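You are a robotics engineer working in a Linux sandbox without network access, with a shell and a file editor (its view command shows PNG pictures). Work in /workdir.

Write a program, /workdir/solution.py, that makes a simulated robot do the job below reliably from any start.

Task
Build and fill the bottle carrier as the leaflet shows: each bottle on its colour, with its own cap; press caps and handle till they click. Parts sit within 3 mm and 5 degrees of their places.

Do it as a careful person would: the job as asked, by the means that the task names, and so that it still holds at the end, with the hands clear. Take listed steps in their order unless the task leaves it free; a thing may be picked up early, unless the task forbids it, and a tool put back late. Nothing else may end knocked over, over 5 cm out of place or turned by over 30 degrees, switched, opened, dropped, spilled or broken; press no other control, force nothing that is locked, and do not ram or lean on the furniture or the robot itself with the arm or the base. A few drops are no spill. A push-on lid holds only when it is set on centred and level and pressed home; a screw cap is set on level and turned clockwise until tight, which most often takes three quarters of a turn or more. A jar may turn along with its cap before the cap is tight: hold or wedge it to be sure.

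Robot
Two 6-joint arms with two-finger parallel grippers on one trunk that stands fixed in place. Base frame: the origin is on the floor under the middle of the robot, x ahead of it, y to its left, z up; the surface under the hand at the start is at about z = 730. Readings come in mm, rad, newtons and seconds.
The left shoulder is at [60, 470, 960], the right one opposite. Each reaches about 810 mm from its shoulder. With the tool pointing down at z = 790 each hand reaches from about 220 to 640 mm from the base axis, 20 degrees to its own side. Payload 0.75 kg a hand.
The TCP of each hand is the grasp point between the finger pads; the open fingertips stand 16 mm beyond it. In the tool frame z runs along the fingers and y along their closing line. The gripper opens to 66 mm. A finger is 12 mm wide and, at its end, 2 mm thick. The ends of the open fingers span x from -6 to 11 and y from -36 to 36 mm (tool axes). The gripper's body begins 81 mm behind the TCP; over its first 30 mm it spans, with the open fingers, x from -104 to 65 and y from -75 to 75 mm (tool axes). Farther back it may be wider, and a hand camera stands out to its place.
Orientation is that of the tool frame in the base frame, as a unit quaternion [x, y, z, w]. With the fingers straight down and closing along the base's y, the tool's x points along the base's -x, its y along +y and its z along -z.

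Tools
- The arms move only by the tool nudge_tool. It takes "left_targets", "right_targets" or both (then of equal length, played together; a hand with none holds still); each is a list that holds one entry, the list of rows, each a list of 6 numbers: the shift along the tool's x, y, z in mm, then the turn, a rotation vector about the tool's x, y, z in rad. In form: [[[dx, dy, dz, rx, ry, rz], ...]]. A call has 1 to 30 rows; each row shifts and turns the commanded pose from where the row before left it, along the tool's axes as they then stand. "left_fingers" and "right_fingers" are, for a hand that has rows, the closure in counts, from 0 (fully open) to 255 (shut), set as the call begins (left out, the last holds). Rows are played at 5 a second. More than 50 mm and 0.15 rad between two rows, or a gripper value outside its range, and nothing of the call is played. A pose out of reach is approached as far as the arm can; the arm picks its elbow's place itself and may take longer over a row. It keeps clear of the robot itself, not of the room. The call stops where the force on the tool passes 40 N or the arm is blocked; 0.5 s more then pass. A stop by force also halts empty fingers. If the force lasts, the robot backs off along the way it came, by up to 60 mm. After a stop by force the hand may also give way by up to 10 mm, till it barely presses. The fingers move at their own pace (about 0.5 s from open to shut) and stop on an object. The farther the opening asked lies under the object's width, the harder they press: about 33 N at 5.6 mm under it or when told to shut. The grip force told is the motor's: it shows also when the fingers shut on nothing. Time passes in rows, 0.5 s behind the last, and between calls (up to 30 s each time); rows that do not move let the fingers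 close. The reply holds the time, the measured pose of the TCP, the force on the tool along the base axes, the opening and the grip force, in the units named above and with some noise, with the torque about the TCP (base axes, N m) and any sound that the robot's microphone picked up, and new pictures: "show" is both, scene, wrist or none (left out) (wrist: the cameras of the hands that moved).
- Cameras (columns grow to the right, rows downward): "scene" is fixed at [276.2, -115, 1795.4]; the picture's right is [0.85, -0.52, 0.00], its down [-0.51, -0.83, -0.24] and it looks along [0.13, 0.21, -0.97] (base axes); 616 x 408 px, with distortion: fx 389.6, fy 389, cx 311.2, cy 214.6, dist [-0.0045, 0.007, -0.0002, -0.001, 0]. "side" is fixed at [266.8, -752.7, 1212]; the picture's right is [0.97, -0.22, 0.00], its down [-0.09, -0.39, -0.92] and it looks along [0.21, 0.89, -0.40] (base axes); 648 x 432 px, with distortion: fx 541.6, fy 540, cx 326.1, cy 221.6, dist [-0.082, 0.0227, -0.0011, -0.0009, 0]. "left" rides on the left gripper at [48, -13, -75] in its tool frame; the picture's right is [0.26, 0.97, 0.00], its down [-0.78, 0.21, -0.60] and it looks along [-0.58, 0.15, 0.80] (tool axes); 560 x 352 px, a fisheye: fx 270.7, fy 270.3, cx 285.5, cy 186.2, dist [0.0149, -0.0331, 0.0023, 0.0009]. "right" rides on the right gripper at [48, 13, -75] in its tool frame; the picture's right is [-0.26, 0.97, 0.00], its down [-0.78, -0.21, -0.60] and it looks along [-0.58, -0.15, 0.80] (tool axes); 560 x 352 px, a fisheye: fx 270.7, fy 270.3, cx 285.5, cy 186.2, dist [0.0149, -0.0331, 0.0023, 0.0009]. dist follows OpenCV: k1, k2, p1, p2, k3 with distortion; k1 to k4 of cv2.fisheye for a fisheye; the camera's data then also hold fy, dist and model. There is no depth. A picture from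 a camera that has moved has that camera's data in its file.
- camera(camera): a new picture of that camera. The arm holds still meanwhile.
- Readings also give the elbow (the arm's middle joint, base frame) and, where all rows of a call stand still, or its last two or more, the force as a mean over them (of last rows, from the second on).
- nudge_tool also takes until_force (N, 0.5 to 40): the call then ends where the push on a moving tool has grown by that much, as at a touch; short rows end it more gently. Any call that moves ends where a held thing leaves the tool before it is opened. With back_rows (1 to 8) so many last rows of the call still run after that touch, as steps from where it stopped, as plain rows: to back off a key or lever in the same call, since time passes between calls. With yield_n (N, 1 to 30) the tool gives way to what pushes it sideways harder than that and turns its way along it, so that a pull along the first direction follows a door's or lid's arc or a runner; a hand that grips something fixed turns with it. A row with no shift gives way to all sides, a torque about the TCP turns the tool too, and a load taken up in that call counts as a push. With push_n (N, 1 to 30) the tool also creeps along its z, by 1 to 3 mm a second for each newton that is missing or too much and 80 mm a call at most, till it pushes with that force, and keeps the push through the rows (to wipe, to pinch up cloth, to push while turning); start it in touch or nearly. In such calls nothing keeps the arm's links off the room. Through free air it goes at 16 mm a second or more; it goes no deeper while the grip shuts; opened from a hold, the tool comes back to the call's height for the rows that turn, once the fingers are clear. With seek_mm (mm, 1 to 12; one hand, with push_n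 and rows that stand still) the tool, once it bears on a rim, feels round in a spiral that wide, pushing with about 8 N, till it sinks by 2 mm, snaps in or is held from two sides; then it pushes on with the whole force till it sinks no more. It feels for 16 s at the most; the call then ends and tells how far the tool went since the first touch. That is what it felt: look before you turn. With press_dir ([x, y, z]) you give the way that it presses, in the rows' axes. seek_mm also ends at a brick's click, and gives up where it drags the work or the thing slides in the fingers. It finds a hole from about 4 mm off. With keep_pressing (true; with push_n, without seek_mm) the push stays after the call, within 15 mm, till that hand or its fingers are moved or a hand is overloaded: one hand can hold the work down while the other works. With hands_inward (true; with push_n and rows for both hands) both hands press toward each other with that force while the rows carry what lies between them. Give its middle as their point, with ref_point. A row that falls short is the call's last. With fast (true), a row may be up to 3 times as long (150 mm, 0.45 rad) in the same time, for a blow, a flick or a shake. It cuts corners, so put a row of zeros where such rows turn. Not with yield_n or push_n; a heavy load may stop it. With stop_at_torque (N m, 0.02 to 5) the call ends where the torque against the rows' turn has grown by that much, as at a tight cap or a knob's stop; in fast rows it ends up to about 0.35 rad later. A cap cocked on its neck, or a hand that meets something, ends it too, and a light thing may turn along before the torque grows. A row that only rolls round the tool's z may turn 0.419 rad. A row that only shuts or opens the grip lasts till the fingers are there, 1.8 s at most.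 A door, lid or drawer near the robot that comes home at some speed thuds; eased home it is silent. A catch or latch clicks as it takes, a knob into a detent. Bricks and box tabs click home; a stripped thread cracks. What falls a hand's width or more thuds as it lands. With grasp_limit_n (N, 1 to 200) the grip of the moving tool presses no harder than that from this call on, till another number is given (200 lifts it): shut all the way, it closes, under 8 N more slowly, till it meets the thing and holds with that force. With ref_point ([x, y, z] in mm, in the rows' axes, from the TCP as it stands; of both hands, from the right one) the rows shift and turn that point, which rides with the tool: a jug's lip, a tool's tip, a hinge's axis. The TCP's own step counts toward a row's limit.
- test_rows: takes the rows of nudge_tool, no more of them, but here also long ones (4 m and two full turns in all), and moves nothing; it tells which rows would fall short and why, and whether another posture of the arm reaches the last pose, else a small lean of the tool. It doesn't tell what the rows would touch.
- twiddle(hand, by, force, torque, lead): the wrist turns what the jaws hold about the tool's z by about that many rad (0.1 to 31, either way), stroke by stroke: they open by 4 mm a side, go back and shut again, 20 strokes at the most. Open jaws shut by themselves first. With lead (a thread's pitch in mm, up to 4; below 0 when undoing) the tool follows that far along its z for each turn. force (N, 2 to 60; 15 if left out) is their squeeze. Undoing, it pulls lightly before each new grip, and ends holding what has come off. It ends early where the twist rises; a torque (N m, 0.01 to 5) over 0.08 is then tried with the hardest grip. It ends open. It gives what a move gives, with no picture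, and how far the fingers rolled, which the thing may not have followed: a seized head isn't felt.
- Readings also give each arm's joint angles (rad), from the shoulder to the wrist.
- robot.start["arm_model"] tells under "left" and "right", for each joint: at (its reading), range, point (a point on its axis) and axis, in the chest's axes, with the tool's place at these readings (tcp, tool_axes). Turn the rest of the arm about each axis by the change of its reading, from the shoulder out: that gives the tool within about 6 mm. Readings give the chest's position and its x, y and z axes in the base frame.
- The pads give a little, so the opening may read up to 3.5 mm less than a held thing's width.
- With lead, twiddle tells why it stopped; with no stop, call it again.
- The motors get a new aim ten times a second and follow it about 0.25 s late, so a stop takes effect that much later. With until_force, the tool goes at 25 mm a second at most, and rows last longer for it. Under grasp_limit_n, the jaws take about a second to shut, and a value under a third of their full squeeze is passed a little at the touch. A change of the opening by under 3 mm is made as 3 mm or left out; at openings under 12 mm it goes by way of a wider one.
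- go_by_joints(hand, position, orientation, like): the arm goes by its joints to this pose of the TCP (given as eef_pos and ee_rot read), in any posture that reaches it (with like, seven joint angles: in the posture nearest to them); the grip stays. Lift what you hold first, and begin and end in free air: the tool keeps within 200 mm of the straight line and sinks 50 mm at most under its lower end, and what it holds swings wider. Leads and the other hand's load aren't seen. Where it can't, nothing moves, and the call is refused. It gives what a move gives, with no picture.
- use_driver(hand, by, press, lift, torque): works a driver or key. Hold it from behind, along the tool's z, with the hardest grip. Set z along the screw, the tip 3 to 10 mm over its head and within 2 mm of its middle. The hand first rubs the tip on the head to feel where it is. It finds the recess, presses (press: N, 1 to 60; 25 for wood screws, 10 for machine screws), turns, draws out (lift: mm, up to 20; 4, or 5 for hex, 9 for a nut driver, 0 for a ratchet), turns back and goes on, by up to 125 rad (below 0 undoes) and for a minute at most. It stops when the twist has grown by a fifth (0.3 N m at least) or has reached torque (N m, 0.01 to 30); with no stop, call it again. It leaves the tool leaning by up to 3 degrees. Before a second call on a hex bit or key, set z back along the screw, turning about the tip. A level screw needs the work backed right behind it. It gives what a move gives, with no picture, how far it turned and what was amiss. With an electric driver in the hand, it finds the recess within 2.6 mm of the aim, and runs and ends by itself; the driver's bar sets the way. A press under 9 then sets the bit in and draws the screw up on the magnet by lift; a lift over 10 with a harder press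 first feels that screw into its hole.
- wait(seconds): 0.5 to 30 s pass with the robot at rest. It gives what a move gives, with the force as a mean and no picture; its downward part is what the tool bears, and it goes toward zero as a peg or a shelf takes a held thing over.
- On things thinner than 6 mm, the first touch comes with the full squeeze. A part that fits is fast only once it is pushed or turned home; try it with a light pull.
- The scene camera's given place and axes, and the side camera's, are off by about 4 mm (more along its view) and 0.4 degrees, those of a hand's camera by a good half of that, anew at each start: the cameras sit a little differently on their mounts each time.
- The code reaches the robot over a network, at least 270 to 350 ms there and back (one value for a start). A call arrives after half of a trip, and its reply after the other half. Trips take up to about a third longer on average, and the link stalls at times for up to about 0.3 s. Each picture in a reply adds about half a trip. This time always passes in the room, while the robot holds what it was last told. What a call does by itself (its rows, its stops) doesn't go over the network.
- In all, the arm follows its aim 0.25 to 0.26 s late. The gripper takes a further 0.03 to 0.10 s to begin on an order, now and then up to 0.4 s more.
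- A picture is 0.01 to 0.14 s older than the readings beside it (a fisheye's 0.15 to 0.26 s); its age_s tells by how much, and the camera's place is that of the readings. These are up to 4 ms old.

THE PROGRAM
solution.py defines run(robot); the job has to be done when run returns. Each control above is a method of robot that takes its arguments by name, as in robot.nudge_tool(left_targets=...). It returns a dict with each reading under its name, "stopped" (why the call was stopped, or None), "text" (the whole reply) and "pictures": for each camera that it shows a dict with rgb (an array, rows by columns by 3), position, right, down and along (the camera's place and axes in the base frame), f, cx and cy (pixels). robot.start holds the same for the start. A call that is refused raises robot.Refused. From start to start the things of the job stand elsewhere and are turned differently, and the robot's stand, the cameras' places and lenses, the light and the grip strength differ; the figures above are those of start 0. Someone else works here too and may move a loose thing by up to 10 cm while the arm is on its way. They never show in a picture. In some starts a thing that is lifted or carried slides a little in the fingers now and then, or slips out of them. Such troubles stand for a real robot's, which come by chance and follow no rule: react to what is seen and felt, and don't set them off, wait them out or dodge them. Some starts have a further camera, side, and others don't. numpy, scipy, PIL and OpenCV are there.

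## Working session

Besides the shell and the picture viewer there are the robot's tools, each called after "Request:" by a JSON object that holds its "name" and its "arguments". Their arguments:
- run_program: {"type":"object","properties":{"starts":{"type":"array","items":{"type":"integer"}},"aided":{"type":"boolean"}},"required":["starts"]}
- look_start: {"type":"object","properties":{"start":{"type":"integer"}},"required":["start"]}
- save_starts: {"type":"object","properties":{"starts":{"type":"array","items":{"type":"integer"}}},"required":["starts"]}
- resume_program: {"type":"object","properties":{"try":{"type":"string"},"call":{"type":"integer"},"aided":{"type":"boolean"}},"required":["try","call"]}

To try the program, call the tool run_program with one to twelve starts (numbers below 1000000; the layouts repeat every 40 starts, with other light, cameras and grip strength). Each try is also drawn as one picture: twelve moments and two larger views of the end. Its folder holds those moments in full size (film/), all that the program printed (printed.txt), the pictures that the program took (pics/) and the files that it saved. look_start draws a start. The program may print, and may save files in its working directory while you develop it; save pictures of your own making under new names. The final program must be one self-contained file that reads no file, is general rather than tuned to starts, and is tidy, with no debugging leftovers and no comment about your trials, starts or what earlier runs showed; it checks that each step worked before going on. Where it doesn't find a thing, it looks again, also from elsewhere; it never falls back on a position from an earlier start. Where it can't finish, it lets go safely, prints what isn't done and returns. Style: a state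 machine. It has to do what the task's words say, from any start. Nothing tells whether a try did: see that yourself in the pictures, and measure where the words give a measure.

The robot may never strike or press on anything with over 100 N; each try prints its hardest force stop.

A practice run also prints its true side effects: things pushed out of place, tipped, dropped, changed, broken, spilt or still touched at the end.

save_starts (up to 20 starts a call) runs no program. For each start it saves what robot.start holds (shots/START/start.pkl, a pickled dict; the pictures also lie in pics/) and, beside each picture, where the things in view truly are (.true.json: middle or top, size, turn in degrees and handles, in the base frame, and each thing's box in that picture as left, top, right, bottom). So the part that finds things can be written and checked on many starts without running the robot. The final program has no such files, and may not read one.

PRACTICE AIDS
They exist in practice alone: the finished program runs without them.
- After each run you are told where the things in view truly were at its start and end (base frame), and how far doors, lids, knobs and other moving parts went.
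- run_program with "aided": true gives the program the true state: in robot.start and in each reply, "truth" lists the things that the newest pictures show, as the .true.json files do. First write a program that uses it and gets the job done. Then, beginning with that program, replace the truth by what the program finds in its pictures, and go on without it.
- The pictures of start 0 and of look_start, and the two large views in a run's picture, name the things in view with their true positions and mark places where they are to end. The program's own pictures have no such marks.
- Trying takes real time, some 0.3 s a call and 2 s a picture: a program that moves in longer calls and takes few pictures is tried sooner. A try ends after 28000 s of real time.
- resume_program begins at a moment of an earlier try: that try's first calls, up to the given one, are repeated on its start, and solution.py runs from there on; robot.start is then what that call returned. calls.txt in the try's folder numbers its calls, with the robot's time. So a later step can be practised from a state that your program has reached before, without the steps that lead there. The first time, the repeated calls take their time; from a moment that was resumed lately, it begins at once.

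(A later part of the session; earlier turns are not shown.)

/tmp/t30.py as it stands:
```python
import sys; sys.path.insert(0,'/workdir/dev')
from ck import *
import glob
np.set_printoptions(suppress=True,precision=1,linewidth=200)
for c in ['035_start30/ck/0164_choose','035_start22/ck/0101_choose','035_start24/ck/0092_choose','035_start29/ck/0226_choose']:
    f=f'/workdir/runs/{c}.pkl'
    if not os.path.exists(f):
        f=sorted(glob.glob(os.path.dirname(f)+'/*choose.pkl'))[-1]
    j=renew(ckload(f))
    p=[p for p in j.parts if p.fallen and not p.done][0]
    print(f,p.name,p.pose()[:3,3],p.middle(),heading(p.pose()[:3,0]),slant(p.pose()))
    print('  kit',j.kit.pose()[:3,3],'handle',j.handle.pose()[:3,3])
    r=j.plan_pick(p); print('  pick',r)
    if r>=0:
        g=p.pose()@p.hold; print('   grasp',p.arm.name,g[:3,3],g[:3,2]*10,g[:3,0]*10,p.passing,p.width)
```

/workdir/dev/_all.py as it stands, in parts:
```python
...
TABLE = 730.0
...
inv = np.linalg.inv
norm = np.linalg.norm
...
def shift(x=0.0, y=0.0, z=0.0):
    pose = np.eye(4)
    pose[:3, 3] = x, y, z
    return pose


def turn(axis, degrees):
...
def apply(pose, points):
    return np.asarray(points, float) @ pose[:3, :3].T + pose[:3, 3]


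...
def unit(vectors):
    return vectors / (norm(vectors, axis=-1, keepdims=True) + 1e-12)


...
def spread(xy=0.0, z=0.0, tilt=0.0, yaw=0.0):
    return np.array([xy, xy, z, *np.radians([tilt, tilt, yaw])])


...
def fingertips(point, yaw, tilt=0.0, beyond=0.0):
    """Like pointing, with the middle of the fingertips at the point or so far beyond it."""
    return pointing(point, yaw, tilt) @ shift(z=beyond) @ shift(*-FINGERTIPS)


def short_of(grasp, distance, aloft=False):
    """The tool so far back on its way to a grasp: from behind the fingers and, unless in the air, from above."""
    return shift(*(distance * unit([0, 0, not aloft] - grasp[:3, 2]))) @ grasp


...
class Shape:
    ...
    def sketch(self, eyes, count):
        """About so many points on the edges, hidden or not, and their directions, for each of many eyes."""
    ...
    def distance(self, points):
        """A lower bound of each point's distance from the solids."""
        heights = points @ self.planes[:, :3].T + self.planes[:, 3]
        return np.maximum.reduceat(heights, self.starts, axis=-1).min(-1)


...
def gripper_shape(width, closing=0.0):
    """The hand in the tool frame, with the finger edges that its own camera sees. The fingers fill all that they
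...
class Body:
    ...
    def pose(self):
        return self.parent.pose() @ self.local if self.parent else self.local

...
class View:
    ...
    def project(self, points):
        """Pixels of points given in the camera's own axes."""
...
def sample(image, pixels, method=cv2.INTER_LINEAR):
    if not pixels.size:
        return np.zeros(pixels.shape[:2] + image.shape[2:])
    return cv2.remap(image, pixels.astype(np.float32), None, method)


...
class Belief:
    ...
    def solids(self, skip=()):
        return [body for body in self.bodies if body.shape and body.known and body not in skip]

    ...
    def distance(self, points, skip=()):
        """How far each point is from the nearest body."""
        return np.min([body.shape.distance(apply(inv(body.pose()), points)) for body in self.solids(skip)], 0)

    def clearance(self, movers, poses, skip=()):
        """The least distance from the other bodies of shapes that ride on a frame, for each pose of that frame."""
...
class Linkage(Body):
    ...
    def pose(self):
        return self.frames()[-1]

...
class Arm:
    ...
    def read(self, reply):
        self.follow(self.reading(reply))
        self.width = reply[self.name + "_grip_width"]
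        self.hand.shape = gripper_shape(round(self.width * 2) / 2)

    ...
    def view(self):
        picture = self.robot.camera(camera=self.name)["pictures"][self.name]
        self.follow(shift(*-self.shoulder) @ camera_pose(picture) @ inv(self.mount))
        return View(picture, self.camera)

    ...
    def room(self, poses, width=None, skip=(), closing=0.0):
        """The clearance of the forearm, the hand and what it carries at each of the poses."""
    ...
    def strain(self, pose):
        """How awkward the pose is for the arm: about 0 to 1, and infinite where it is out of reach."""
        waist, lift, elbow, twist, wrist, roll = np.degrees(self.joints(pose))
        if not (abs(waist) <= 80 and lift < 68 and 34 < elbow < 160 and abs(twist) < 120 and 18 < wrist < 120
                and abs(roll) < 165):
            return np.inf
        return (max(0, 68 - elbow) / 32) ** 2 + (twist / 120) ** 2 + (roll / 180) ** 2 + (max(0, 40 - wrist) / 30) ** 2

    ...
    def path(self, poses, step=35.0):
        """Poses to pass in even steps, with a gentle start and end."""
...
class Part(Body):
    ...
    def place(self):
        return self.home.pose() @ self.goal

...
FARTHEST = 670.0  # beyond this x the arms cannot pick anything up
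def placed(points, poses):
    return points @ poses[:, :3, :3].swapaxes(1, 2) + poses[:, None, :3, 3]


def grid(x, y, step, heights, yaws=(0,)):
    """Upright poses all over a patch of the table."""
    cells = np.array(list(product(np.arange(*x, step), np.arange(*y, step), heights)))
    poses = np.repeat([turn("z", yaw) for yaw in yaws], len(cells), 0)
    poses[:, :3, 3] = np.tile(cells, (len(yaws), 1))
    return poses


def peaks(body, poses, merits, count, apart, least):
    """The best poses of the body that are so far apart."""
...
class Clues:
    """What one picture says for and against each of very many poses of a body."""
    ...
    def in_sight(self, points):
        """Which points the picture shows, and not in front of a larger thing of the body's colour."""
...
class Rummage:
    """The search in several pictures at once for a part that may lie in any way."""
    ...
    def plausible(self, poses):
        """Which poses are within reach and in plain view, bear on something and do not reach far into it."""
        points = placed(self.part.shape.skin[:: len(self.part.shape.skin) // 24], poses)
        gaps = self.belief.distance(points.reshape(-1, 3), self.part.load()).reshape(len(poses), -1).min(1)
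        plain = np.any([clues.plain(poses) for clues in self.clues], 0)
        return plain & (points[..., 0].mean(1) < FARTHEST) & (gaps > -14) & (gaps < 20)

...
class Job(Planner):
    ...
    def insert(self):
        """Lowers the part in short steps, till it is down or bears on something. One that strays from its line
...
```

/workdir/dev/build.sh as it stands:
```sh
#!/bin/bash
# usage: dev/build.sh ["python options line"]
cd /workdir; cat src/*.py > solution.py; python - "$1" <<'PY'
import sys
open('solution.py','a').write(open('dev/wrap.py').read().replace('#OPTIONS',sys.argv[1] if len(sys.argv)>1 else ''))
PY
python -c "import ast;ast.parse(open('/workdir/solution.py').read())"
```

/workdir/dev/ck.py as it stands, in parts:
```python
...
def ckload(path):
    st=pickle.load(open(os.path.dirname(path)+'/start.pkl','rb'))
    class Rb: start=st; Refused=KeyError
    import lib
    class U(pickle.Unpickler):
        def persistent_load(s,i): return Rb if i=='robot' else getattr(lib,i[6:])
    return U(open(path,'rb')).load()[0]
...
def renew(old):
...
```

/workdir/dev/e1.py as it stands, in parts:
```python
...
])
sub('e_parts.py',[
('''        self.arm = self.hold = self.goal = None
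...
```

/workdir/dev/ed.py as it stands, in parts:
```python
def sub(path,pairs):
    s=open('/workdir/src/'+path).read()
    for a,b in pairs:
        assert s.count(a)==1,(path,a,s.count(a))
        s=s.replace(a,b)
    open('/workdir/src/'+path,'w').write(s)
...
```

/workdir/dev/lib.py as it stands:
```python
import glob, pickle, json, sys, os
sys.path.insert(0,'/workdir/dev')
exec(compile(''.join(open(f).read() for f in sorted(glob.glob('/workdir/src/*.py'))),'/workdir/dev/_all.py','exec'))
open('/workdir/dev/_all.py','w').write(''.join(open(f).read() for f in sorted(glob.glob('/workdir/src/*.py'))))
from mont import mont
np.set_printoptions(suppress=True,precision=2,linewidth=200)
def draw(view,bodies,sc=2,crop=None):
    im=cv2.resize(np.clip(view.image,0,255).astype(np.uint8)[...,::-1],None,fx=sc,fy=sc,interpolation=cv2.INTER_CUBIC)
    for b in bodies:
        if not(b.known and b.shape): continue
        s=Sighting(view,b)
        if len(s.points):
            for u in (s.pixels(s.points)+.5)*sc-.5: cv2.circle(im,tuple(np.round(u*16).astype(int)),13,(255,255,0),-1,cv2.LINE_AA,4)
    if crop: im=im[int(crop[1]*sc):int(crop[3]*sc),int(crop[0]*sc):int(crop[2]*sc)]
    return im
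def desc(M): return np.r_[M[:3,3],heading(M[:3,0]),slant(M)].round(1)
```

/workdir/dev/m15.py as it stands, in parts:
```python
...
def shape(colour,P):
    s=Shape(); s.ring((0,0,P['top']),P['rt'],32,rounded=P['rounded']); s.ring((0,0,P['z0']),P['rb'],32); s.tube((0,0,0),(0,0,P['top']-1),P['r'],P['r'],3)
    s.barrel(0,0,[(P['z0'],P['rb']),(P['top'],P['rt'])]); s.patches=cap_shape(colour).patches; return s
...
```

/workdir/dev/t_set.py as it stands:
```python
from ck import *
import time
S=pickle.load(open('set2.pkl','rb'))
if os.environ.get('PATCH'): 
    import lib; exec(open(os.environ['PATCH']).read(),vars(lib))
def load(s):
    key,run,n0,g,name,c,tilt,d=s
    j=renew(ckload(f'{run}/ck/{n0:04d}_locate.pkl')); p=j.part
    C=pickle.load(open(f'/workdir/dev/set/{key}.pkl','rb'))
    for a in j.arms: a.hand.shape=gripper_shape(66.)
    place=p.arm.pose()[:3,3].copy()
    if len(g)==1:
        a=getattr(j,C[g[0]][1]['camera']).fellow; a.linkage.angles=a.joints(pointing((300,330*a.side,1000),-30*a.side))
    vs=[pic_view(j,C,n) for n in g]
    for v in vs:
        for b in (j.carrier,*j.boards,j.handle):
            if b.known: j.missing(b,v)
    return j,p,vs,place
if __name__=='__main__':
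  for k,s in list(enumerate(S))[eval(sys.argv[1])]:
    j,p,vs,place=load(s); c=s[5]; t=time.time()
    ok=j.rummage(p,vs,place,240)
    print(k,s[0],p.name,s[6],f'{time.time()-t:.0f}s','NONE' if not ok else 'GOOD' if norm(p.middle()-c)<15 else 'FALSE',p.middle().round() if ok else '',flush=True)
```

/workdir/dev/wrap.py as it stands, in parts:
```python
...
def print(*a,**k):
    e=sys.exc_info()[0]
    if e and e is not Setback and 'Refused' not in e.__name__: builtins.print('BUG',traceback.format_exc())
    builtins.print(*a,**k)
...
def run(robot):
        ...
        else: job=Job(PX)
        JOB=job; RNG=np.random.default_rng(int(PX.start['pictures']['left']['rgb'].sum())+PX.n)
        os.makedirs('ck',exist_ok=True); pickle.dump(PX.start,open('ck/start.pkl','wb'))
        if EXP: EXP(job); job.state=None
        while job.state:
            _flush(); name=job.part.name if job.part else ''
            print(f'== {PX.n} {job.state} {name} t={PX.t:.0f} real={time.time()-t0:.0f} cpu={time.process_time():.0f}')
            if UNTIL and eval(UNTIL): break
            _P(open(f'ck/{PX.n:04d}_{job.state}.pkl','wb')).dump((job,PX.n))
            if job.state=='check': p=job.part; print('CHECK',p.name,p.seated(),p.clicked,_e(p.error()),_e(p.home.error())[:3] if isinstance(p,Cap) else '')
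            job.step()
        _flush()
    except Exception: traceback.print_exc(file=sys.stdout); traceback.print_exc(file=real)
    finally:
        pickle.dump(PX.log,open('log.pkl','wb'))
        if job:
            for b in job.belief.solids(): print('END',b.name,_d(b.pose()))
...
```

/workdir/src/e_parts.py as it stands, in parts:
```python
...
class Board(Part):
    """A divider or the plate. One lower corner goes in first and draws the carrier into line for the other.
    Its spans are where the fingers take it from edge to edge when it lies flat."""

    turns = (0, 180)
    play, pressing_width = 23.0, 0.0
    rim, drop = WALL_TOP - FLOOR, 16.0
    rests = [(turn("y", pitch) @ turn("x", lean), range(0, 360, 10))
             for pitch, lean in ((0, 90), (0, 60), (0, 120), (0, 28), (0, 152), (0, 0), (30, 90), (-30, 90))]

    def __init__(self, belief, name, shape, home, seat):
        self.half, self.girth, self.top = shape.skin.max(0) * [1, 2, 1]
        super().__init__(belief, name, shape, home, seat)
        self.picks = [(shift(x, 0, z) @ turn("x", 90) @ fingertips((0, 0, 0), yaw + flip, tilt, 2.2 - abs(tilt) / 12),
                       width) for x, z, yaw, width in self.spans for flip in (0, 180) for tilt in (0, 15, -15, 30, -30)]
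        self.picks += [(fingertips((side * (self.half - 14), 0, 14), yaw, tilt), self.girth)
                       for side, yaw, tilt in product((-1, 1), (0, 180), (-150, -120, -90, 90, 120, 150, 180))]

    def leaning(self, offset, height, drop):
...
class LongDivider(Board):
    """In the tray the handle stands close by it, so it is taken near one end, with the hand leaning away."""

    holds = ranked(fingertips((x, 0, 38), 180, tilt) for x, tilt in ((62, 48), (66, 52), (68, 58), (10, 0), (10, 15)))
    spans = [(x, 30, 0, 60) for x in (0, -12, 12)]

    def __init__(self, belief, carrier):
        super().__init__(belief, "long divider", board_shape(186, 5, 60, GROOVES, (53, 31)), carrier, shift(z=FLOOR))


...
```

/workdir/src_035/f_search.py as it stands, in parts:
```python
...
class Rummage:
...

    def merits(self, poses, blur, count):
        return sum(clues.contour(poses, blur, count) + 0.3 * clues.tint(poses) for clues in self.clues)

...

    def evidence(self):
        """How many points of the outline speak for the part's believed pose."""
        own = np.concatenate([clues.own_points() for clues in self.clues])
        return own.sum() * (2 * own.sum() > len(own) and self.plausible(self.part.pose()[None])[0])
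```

View /tmp/m.png

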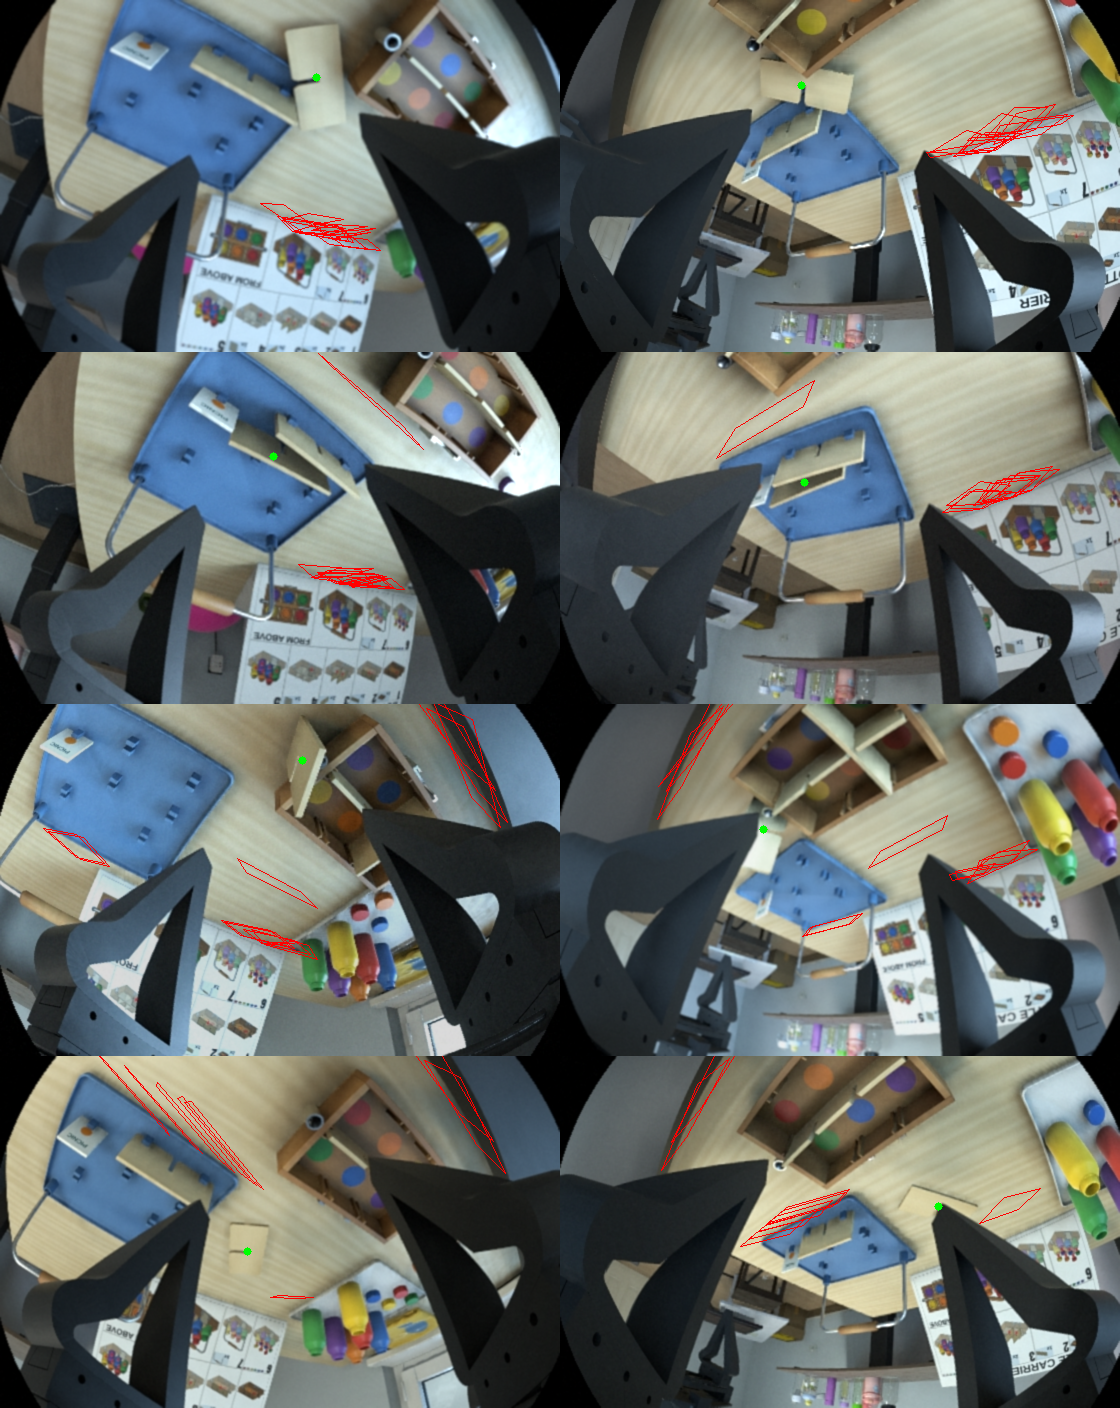

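```bash
cd /workdir/dev; cat > /tmp/p1.py <<'E'
ALPHA=float(os.environ.get('ALPHA',0.8))
def contour(self, poses, blur, count):
    relative = (inv(self.view.camera.pose()) @ poses).astype(np.float32)
    points, directions = self.shape.sketch(inv(relative)[:, :3, 3], count)
    pixels = self.view.project(placed(points, relative))
    x, y = np.moveaxis(unit(self.view.project(placed(points + directions, relative)) - pixels), -1, 0)
    runs = np.dstack([y * y - x * x, -2 * x * y])
    agreement = np.clip((sample(self.edges[blur], pixels) * runs).sum(2), -0.1, 0.35)
    return agreement.mean(1) - ALPHA * norm((agreement[..., None] * runs).mean(1), axis=1)
Clues.contour=contour
E
export OMP_NUM_THREADS=1 PATCH=/tmp/p1.py; (ALPHA=0.6 python t_set.py "slice(0,None,1)" > /tmp/b0.txt 2>&1 &); ALPHA=0.9 python t_set.py "slice(0,None,1)" > /tmp/b1.txt 2>&1; sleep 10; sort -n /tmp/a0.txt /tmp/a1.txt > /tmp/a.txt; paste <(awk '{print $1,$2,$3,$5,$7}' /tmp/a.txt) <(awk '{print $7}' /tmp/b0.txt) <(awk '{print $6,$7}' /tmp/b1.txt) | awk '!($5=="GOOD"&&$6=="GOOD"&&$8=="GOOD")'
```

```text
3 035_start23_112_116 short 98 NONE	GOOD	12s GOOD
4 035_start23_112_121 short 98 NONE	GOOD	11s GOOD
5 035_start23_112_126 short 98 NONE	GOOD	11s GOOD
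6 035_start24_76_79 long 45 NONE	NONE	4s NONE
8 035_start24_76_85 long 45 NONE	NONE	10s NONE
9 035_start26_110_114 short 1 NONE	NONE	10s NONE
10 035_start26_110_119 short 1 NONE	NONE	10s NONE
11 035_start26_110_124 short 1 NONE	NONE	10s NONE
12 035_start27_91_95 long 6 GOOD	FALSE	13s FALSE
13 035_start27_91_100 long 6 GOOD	FALSE	12s FALSE
14 035_start27_91_105 long 6 GOOD	NONE	11s NONE
15 035_start27_193_198 short 90 NONE	NONE	11s NONE
16 035_start27_193_203 short 90 NONE	NONE	12s NONE
17 035_start27_193_209 short 90 NONE	NONE	6s NONE
19 035_start29_76_88 long 7 GOOD	GOOD	10s NONE
20 035_start29_76_95 long 7 GOOD	NONE	9s NONE
21 035_start29_205_210 name 90 GOOD	GOOD	18s NONE
22 035_start29_205_215 name 90 NONE	GOOD	14s NONE
23 035_start29_205_220 name 90 FALSE	NONE	14s NONE
24 035_start30_78_82 long 0 GOOD	GOOD	14s NONE
25 035_start30_78_87 long 0 GOOD	GOOD	12s NONE
26 035_start30_78_92 long 0 GOOD	NONE	12s NONE
27 035_start30_143_150 short 98 NONE	GOOD	10s GOOD
33 035_start32_158_163 short 90 NONE	GOOD	10s GOOD
34 035_start32_158_168 short 90 NONE	GOOD	11s GOOD
35 035_start32_158_173 short 90 NONE	GOOD	11s GOOD
40 035_start36_214_225 short 83 NONE	GOOD	9s GOOD
```

```bash
cd /workdir/dev; cat > /tmp/p2.py <<'E'
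exec(open('/tmp/p1.py').read())
def scatter(self, place, reach):
    step = min(self.radius / 5, 10)
    cells = grid(*(place[:2, None] + [-reach, reach]), step, TABLE + np.array([3, 28, 52, 68, 108]))
    above = self.belief.distance(cells[:, :3, 3] + [0, 0, 8])
    cells = cells[(above > -4) & (above < 16 + self.radius / 5) & (cells[:, 0, 3] < FARTHEST)]
    return cells[np.any([clues.in_sight(cells[:, :3, 3] + [0, 0, self.radius / 3]) for clues in self.clues], 0)]
def sift(self, cells, rest, yaws):
    points = apply(rest, self.part.shape.skin)
    foot = *(points.min(0) + points.max(0))[:2] / 2, points[:, 2].min()
    blocks = [cells @ (turn("z", yaw) @ inv(shift(*foot)) @ rest) for yaw in yaws]
    poses, merits = np.concatenate(blocks), np.concatenate([self.merits(block, 3.5, 28) for block in blocks])
    best = np.argsort(-merits)[:3000]
    poses, merits = poses[best], merits[best]
    return peaks(self.part, poses, merits * self.plausible(poses), 50, self.radius / 4, 0.05)
def polish(self, poses):
    if not len(poses):
        return []
    for blur, size in ((3.5, 1), (3.5, 0.6), (2.0, 0.4), (2.0, 0.25), (2.0, 0.15)):
        steps = size * spread(6, 6, 8, 8) * self.belief.random.standard_normal((60, 6))
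        nudges = shift(*self.middle) @ np.array([np.eye(4), *map(screw, steps)]) @ shift(*-self.middle)
        merits = np.array([self.merits(poses @ nudge, blur, 60) for nudge in nudges])
        poses = poses @ nudges[merits.argmax(0)]
    return peaks(self.part, poses, merits.max(0) * self.plausible(poses), 3, self.radius / 5, 0.1)
def likeliest(self, place, reach):
    cells = self.scatter(place, reach)
    return [pose for rest in self.part.rests if len(cells) for pose in self.polish(self.sift(cells, *rest))]
Rummage.scatter=scatter; Rummage.sift=sift; Rummage.polish=polish; Rummage.likeliest=likeliest
E
export OMP_NUM_THREADS=1 PATCH=/tmp/p2.py; (ALPHA=0.0 python t_set.py "slice(0,None,1)" > /tmp/c0.txt 2>&1 &); (ALPHA=0.4 python t_set.py "slice(0,None,1)" > /tmp/c1.txt 2>&1 &) ; sleep 570; wc -l /tmp/c?.txt
```

```text
  18 /tmp/c0.txt
  18 /tmp/c1.txt
  36 total
```

```bash
sleep 575; wc -l /tmp/c?.txt
```

```text
  35 /tmp/c0.txt
  35 /tmp/c1.txt
  70 total
```

```bash
sleep 300; wc -l /tmp/c?.txt; paste <(awk '{print $1,$2,$3,$5,$7}' /tmp/a.txt) <(awk '{print $7}' /tmp/b0.txt) <(awk '{print $7}' /tmp/c0.txt) <(awk '{print $6,$7,$8,$9,$10,$11}' /tmp/c1.txt) | awk '!($5=="GOOD"&&$7=="GOOD"&&$9=="GOOD")'
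```

```text
  45 /tmp/c0.txt
  45 /tmp/c1.txt
  90 total
3 035_start23_112_116 short 98 NONE	GOOD	GOOD	35s GOOD [ 399. -112. 745.]
4 035_start23_112_121 short 98 NONE	GOOD	GOOD	32s GOOD [ 399. -114. 745.]
5 035_start23_112_126 short 98 NONE	GOOD	GOOD	32s GOOD [ 399. -114. 745.]
6 035_start24_76_79 long 45 NONE	NONE	FALSE	18s FALSE [ 664. -150. 826.]
8 035_start24_76_85 long 45 NONE	NONE	GOOD	34s GOOD [ 556. -179. 758.]
9 035_start26_110_114 short 1 NONE	NONE	NONE	35s FALSE [434. -56. 779.] 
10 035_start26_110_119 short 1 NONE	NONE	GOOD	36s GOOD [ 501. -140. 766.]
11 035_start26_110_124 short 1 NONE	NONE	NONE	31s NONE    
15 035_start27_193_198 short 90 NONE	NONE	NONE	31s FALSE [278. -13. 761.] 
16 035_start27_193_203 short 90 NONE	NONE	FALSE	34s FALSE [ 602. -127. 793.]
17 035_start27_193_209 short 90 NONE	NONE	NONE	23s NONE    
21 035_start29_205_210 name 90 GOOD	GOOD	NONE	43s NONE    
22 035_start29_205_215 name 90 NONE	GOOD	NONE	35s NONE    
23 035_start29_205_220 name 90 FALSE	NONE	NONE	33s NONE    
27 035_start30_143_150 short 98 NONE	GOOD	GOOD	32s GOOD [ 510. -297. 752.]
33 035_start32_158_163 short 90 NONE	GOOD	GOOD	33s GOOD [561. 4. 731.] 
34 035_start32_158_168 short 90 NONE	GOOD	GOOD	33s GOOD [560. 5. 732.] 
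35 035_start32_158_173 short 90 NONE	GOOD	GOOD	36s GOOD [562. 4. 731.] 
40 035_start36_214_225 short 83 NONE	GOOD	GOOD	24s GOOD [ 434. -120. 746.]
```

```bash
cd /workdir; cat > /tmp/e.py <<'E'
import sys; sys.path.insert(0,'/workdir/dev')
from ed import *
s=open('/workdir/src/f_search.py').read()
a=s.index('    def scatter(self'); b=s.index('    def merits(self')
s=s[:a]+'''    def spots(self, place, reach):
        """Spots in view within reach of a place, on the table or on other things."""
        step = min(self.radius / 5, 10)
        spots = grid(*(place[:2, None] + [-reach, reach]), step, TABLE + np.array([3, 28, 52, 68, 108]))
        above = self.belief.distance(spots[:, :3, 3] + [0, 0, 8])
        spots = spots[(above > -4) & (above < 16 + self.radius / 5) & (spots[:, 0, 3] < FARTHEST)]
        return spots[np.any([clues.in_sight(spots[:, :3, 3] + [0, 0, self.radius / 3]) for clues in self.clues], 0)]

'''+s[b:]
a=s.index('    def likeliest(self'); b=s.index('    def evidence(self')
s=s[:a]+'''    def sift(self, spots, rest, yaws):
        """The poses, of those in which the part rests so on one of the spots, that suit a rough outline best."""
        points = apply(rest, self.part.shape.skin)
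        foot = *(points.min(0) + points.max(0))[:2] / 2, points[:, 2].min()
        blocks = [spots @ (turn("z", yaw) @ inv(shift(*foot)) @ rest) for yaw in yaws]
        merits = np.concatenate([self.merits(block, 3.5, 28) for block in blocks])
        best = np.argsort(-merits)[:3000]
        poses = np.concatenate(blocks)[best]
        return peaks(self.part, poses, merits[best] * self.plausible(poses), 60, self.radius / 4, 0.05)

    def polish(self, poses):
        """Lets the poses wander to where they suit better, and returns the best few."""
        for blur, size in ((3.5, 1), (3.5, 0.6), (2.0, 0.4), (2.0, 0.25), (2.0, 0.15)):
            steps = size * spread(6, 6, 8, 8) * self.belief.random.standard_normal((60, 6))
            nudges = shift(*self.middle) @ np.array([np.eye(4), *map(screw, steps)]) @ shift(*-self.middle)
            merits = np.array([self.merits(poses @ nudge, blur, 60) for nudge in nudges])
            poses = poses @ nudges[merits.argmax(0)]
        count = 2 + 9 // len(self.part.rests)
        return peaks(self.part, poses, merits.max(0) * self.plausible(poses), count, self.radius / 5, 0.1)

    def likeliest(self, place, reach):
        """The likeliest poses within reach of a place, for each way in which the part may rest."""
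        spots = self.spots(place, reach)
        sifted = [self.sift(spots, *rest) for rest in self.part.rests if len(spots)]
        return [pose for poses in sifted if len(poses) for pose in self.polish(poses)]

'''+s[b:]
open('/workdir/src/f_search.py','w').write(s)
sub('e_parts.py',[('''    rests = [(turn("y", pitch) @ turn("x", lean), range(0, 360, 10))
             for pitch, lean in ((0, 90), (0, 60), (0, 120), (0, 28), (0, 152), (0, 0), (30, 90), (-30, 90))]
''','''    rests = [(turn("y", pitch) @ turn("x", lean), range(0, 360, 10))
             for pitch, lean in ((0, 90), (0, 60), (0, 120), (0, 28), (0, 152), (0, 0), (30, 90), (-30, 90), (90, 0))]
'''),
('''        self.picks += [(fingertips((side * (self.half - 14), 0, 14), yaw, tilt), self.girth)
                       for side, yaw, tilt in product((-1, 1), (0, 180), (-150, -120, -90, 90, 120, 150, 180))]
''','''        self.picks += [(fingertips((side * (self.half - 14), 0, z), yaw, tilt), self.girth)
                       for side, z, yaw, tilt in product((-1, 1), (14, self.top - 14), (0, 180), range(0, 360, 30))
                       if (z == 14) == (90 <= tilt <= 270)]
'''),
('spans = [(x, 30, 0, 60) for x in (0, -12, 12)]','spans = [(x, 30, 0, 60) for x in (0, -12, 12, -55, 55, -76, 76)]')])
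E
python /tmp/e.py; OMP_NUM_THREADS=1 python /tmp/t30.py; cd dev;  export OMP_NUM_THREADS=1; (python t_set.py "slice(0,None,2)" > /tmp/d0.txt 2>&1 &); (python t_set.py "slice(1,None,2)" > /tmp/d1.txt 2>&1 &) ; sleep 500; wc -l /tmp/d?.txt
```

```text
/workdir/runs/035_start30/ck/0164_choose.pkl short divider [ 480.8 -289.6  756.1] [ 509.5 -297.4  751.9] 75.9293134868801 98.01028235357931
  kit [ 530.7 -290.4  730.3] handle [ 586.4 -290.7  736.4]
  pick 8.262313431971819
   grasp right [ 504.9 -325.1  771.9] [-0.3  4.  -9.2] [-2.9 -8.8 -3.7] True 60
/workdir/runs/035_start22/ck/0137_choose.pkl long divider [ 538.7 -137.2  744.3] [ 567.9 -130.4  744. ] 103.27287137459255 90.5747449721931
  kit [ 583.5 -279.5  730.2] handle [ 638.6 -278.8  736. ]
  pick -inf
/workdir/runs/035_start24/ck/0128_choose.pkl long divider [ 577.  -179.5  736.5] [ 555.7 -178.   757.6] -93.72548839092657 45.17572270528366
  kit [ 586.6 -195.3  730.4] handle [ 641.5 -198.8  736.4]
  pick -inf
/workdir/runs/035_start29/ck/0226_choose.pkl name plate [434.  -78.6 751.4] [437.4 -49.8 751.7] 70.85645477107475 89.53537937973307
  kit [ 576.9 -284.6  730.1] handle [ 631.8 -286.9  736.5]
  pick 12.990052307766632
   grasp right [435.9 -62.3 757.5] [  0.    0.1 -10. ] [-1.2 -9.9 -0.1] True 4.0
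  14 /tmp/d0.txt
  14 /tmp/d1.txt
  28 total
```

```bash
cd /workdir; cat > /tmp/t22.py <<'E'
import sys; sys.path.insert(0,'/workdir/dev')
from ck import *
np.set_printoptions(suppress=True,precision=1,linewidth=200)
for f in ['035_start22/ck/0137_choose','035_start24/ck/0128_choose']:
    j=renew(ckload(f'/workdir/runs/{f}.pkl')); p=j.boards[0]; out=[]
    for arm in j.arms:
      for hold,width in [*p.picks,*[(h,5) for c,h in p.holds]]:
        for ang in p.turns:
            g=p.pose()@turn('z',ang)@hold; op=min(66,width+p.play)
            st=arm.strain(g),arm.strain(shift(z=40)@g)
            if np.isfinite(max(st)):
                rooms={b.name:j.belief.clearance([(gripper_shape(op,op-width),np.eye(4))],[g],[x for x in j.belief.solids() if x is not b])[0] for b in j.belief.solids((p,*arm.limbs))}
                w=min(rooms,key=rooms.get); way=arm.room([short_of(g,d) for d in (20,40,60,75)],op,(p,*arm.fellow.limbs)).min()
                out.append((rooms[w],w,round(way,1),arm.name,width,g[:3,3],(g[:3,2]*10).round()))
    print(f,len(out))
    for o in sorted(out,key=lambda o:-o[0])[:8]: print('  ',round(o[0],1),*o[1:])
E
OMP_NUM_THREADS=1 python /tmp/t22.py; sleep 200;  sort -n /tmp/d0.txt /tmp/d1.txt | grep -v GOOD; cat /tmp/d?.txt | wc -l
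```

```text
035_start22/ck/0137_choose 16
   -2.0 handle -8.6 right 60 [ 585.2 -203.1  770.5] [ -0.   1. -10.]
   -2.4 handle -12.3 right 60 [ 581.5 -187.4  768.4] [-1.  4. -9.]
   -3.9 handle -12.3 right 60 [ 582.6 -191.9  766.5] [-1.  4. -9.]
   -5.7 handle -9.2 right 60 [ 586.3 -208.   769.9] [ -0.   1. -10.]
   -6.3 handle -9.8 right 60 [ 569.  -134.4  760.8] [-1.  4. -9.]
   -6.6 handle -11.6 right 60 [ 587.3 -212.2  769.3] [-1.  4. -9.]
   -7.2 handle -11.6 right 60 [ 586.3 -207.7  771.2] [-1.  4. -9.]
   -7.3 handle -11.5 right 60 [ 581.6 -187.7  767. ] [ -0.   1. -10.]
035_start24/ck/0128_choose 13
   -9.8 short divider -5.0 right 5.0 [ 530.5 -244.9  778.4] [ 6. -5. -6.]
   -9.8 short divider -5.0 right 5.0 [ 530.5 -244.9  778.4] [ 6. -5. -6.]
   -10.1 name plate -4.6 right 5.0 [ 527.2 -257.8  780.9] [ 7. -0. -7.]
   -10.1 name plate -4.6 right 5.0 [ 527.2 -257.8  780.9] [ 7. -0. -7.]
   -11.7 name plate -4.7 right 5.0 [ 527.5 -252.8  780.9] [ 7. -0. -7.]
   -11.7 name plate -4.7 right 5.0 [ 527.5 -252.8  780.9] [ 7. -0. -7.]
   -11.8 room -3.0 right 5.0 [ 533.8 -271.7  773.5] [ 4.  8. -4.]
   -11.8 room -3.0 right 5.0 [ 533.8 -271.7  773.5] [ 4.  8. -4.]
6 035_start24_76_79 long divider 45 19s FALSE [ 645. -226.  839.]
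9 035_start26_110_114 short divider 1 34s NONE 
11 035_start26_110_124 short divider 1 36s NONE 
15 035_start27_193_198 short divider 90 34s FALSE [ 609. -122.  802.]
16 035_start27_193_203 short divider 90 34s FALSE [ 612. -144.  782.]
17 035_start27_193_209 short divider 90 29s NONE 
41
```

```bash
cd /workdir; sed -i "s#            _P(open(f'ck/{PX.n:04d}_{job.state}.pkl','wb')).dump((job,PX.n))#            if job.state in ('locate','grasp','abandon'): _P(open(f'ck/{PX.n:04d}_{job.state}.pkl','wb')).dump((job,PX.n))#" dev/wrap.py; grep -n "_P(open" dev/wrap.py; (cd dev; OMP_NUM_THREADS=1 python fake.py "[7]"); awk 'length>120' src/*.py; dev/build.sh "DROP=lambda p,r: r.random()<(.16 if isinstance(p,Board) else .08 if isinstance(p,Bottle) else .14 if isinstance(p,Cap) else .5)"
```

```text
108:            if job.state in ('locate','grasp','abandon'): _P(open(f'ck/{PX.n:04d}_{job.state}.pkl','wb')).dump((job,PX.n))
The carrier is built and filled.
7 23s [306.  24. -90.] [306.  24. -90.] loR48/2 shR10/10 shR0/10 naR0/6 grL22/9 puL14/6 orL8/6 yeL14/6 reL0/7 blL0/7 reL0/4 orL0/4 yeL12/4 blL0/4 puL6/4 grL0/2 haR20/30 []
```

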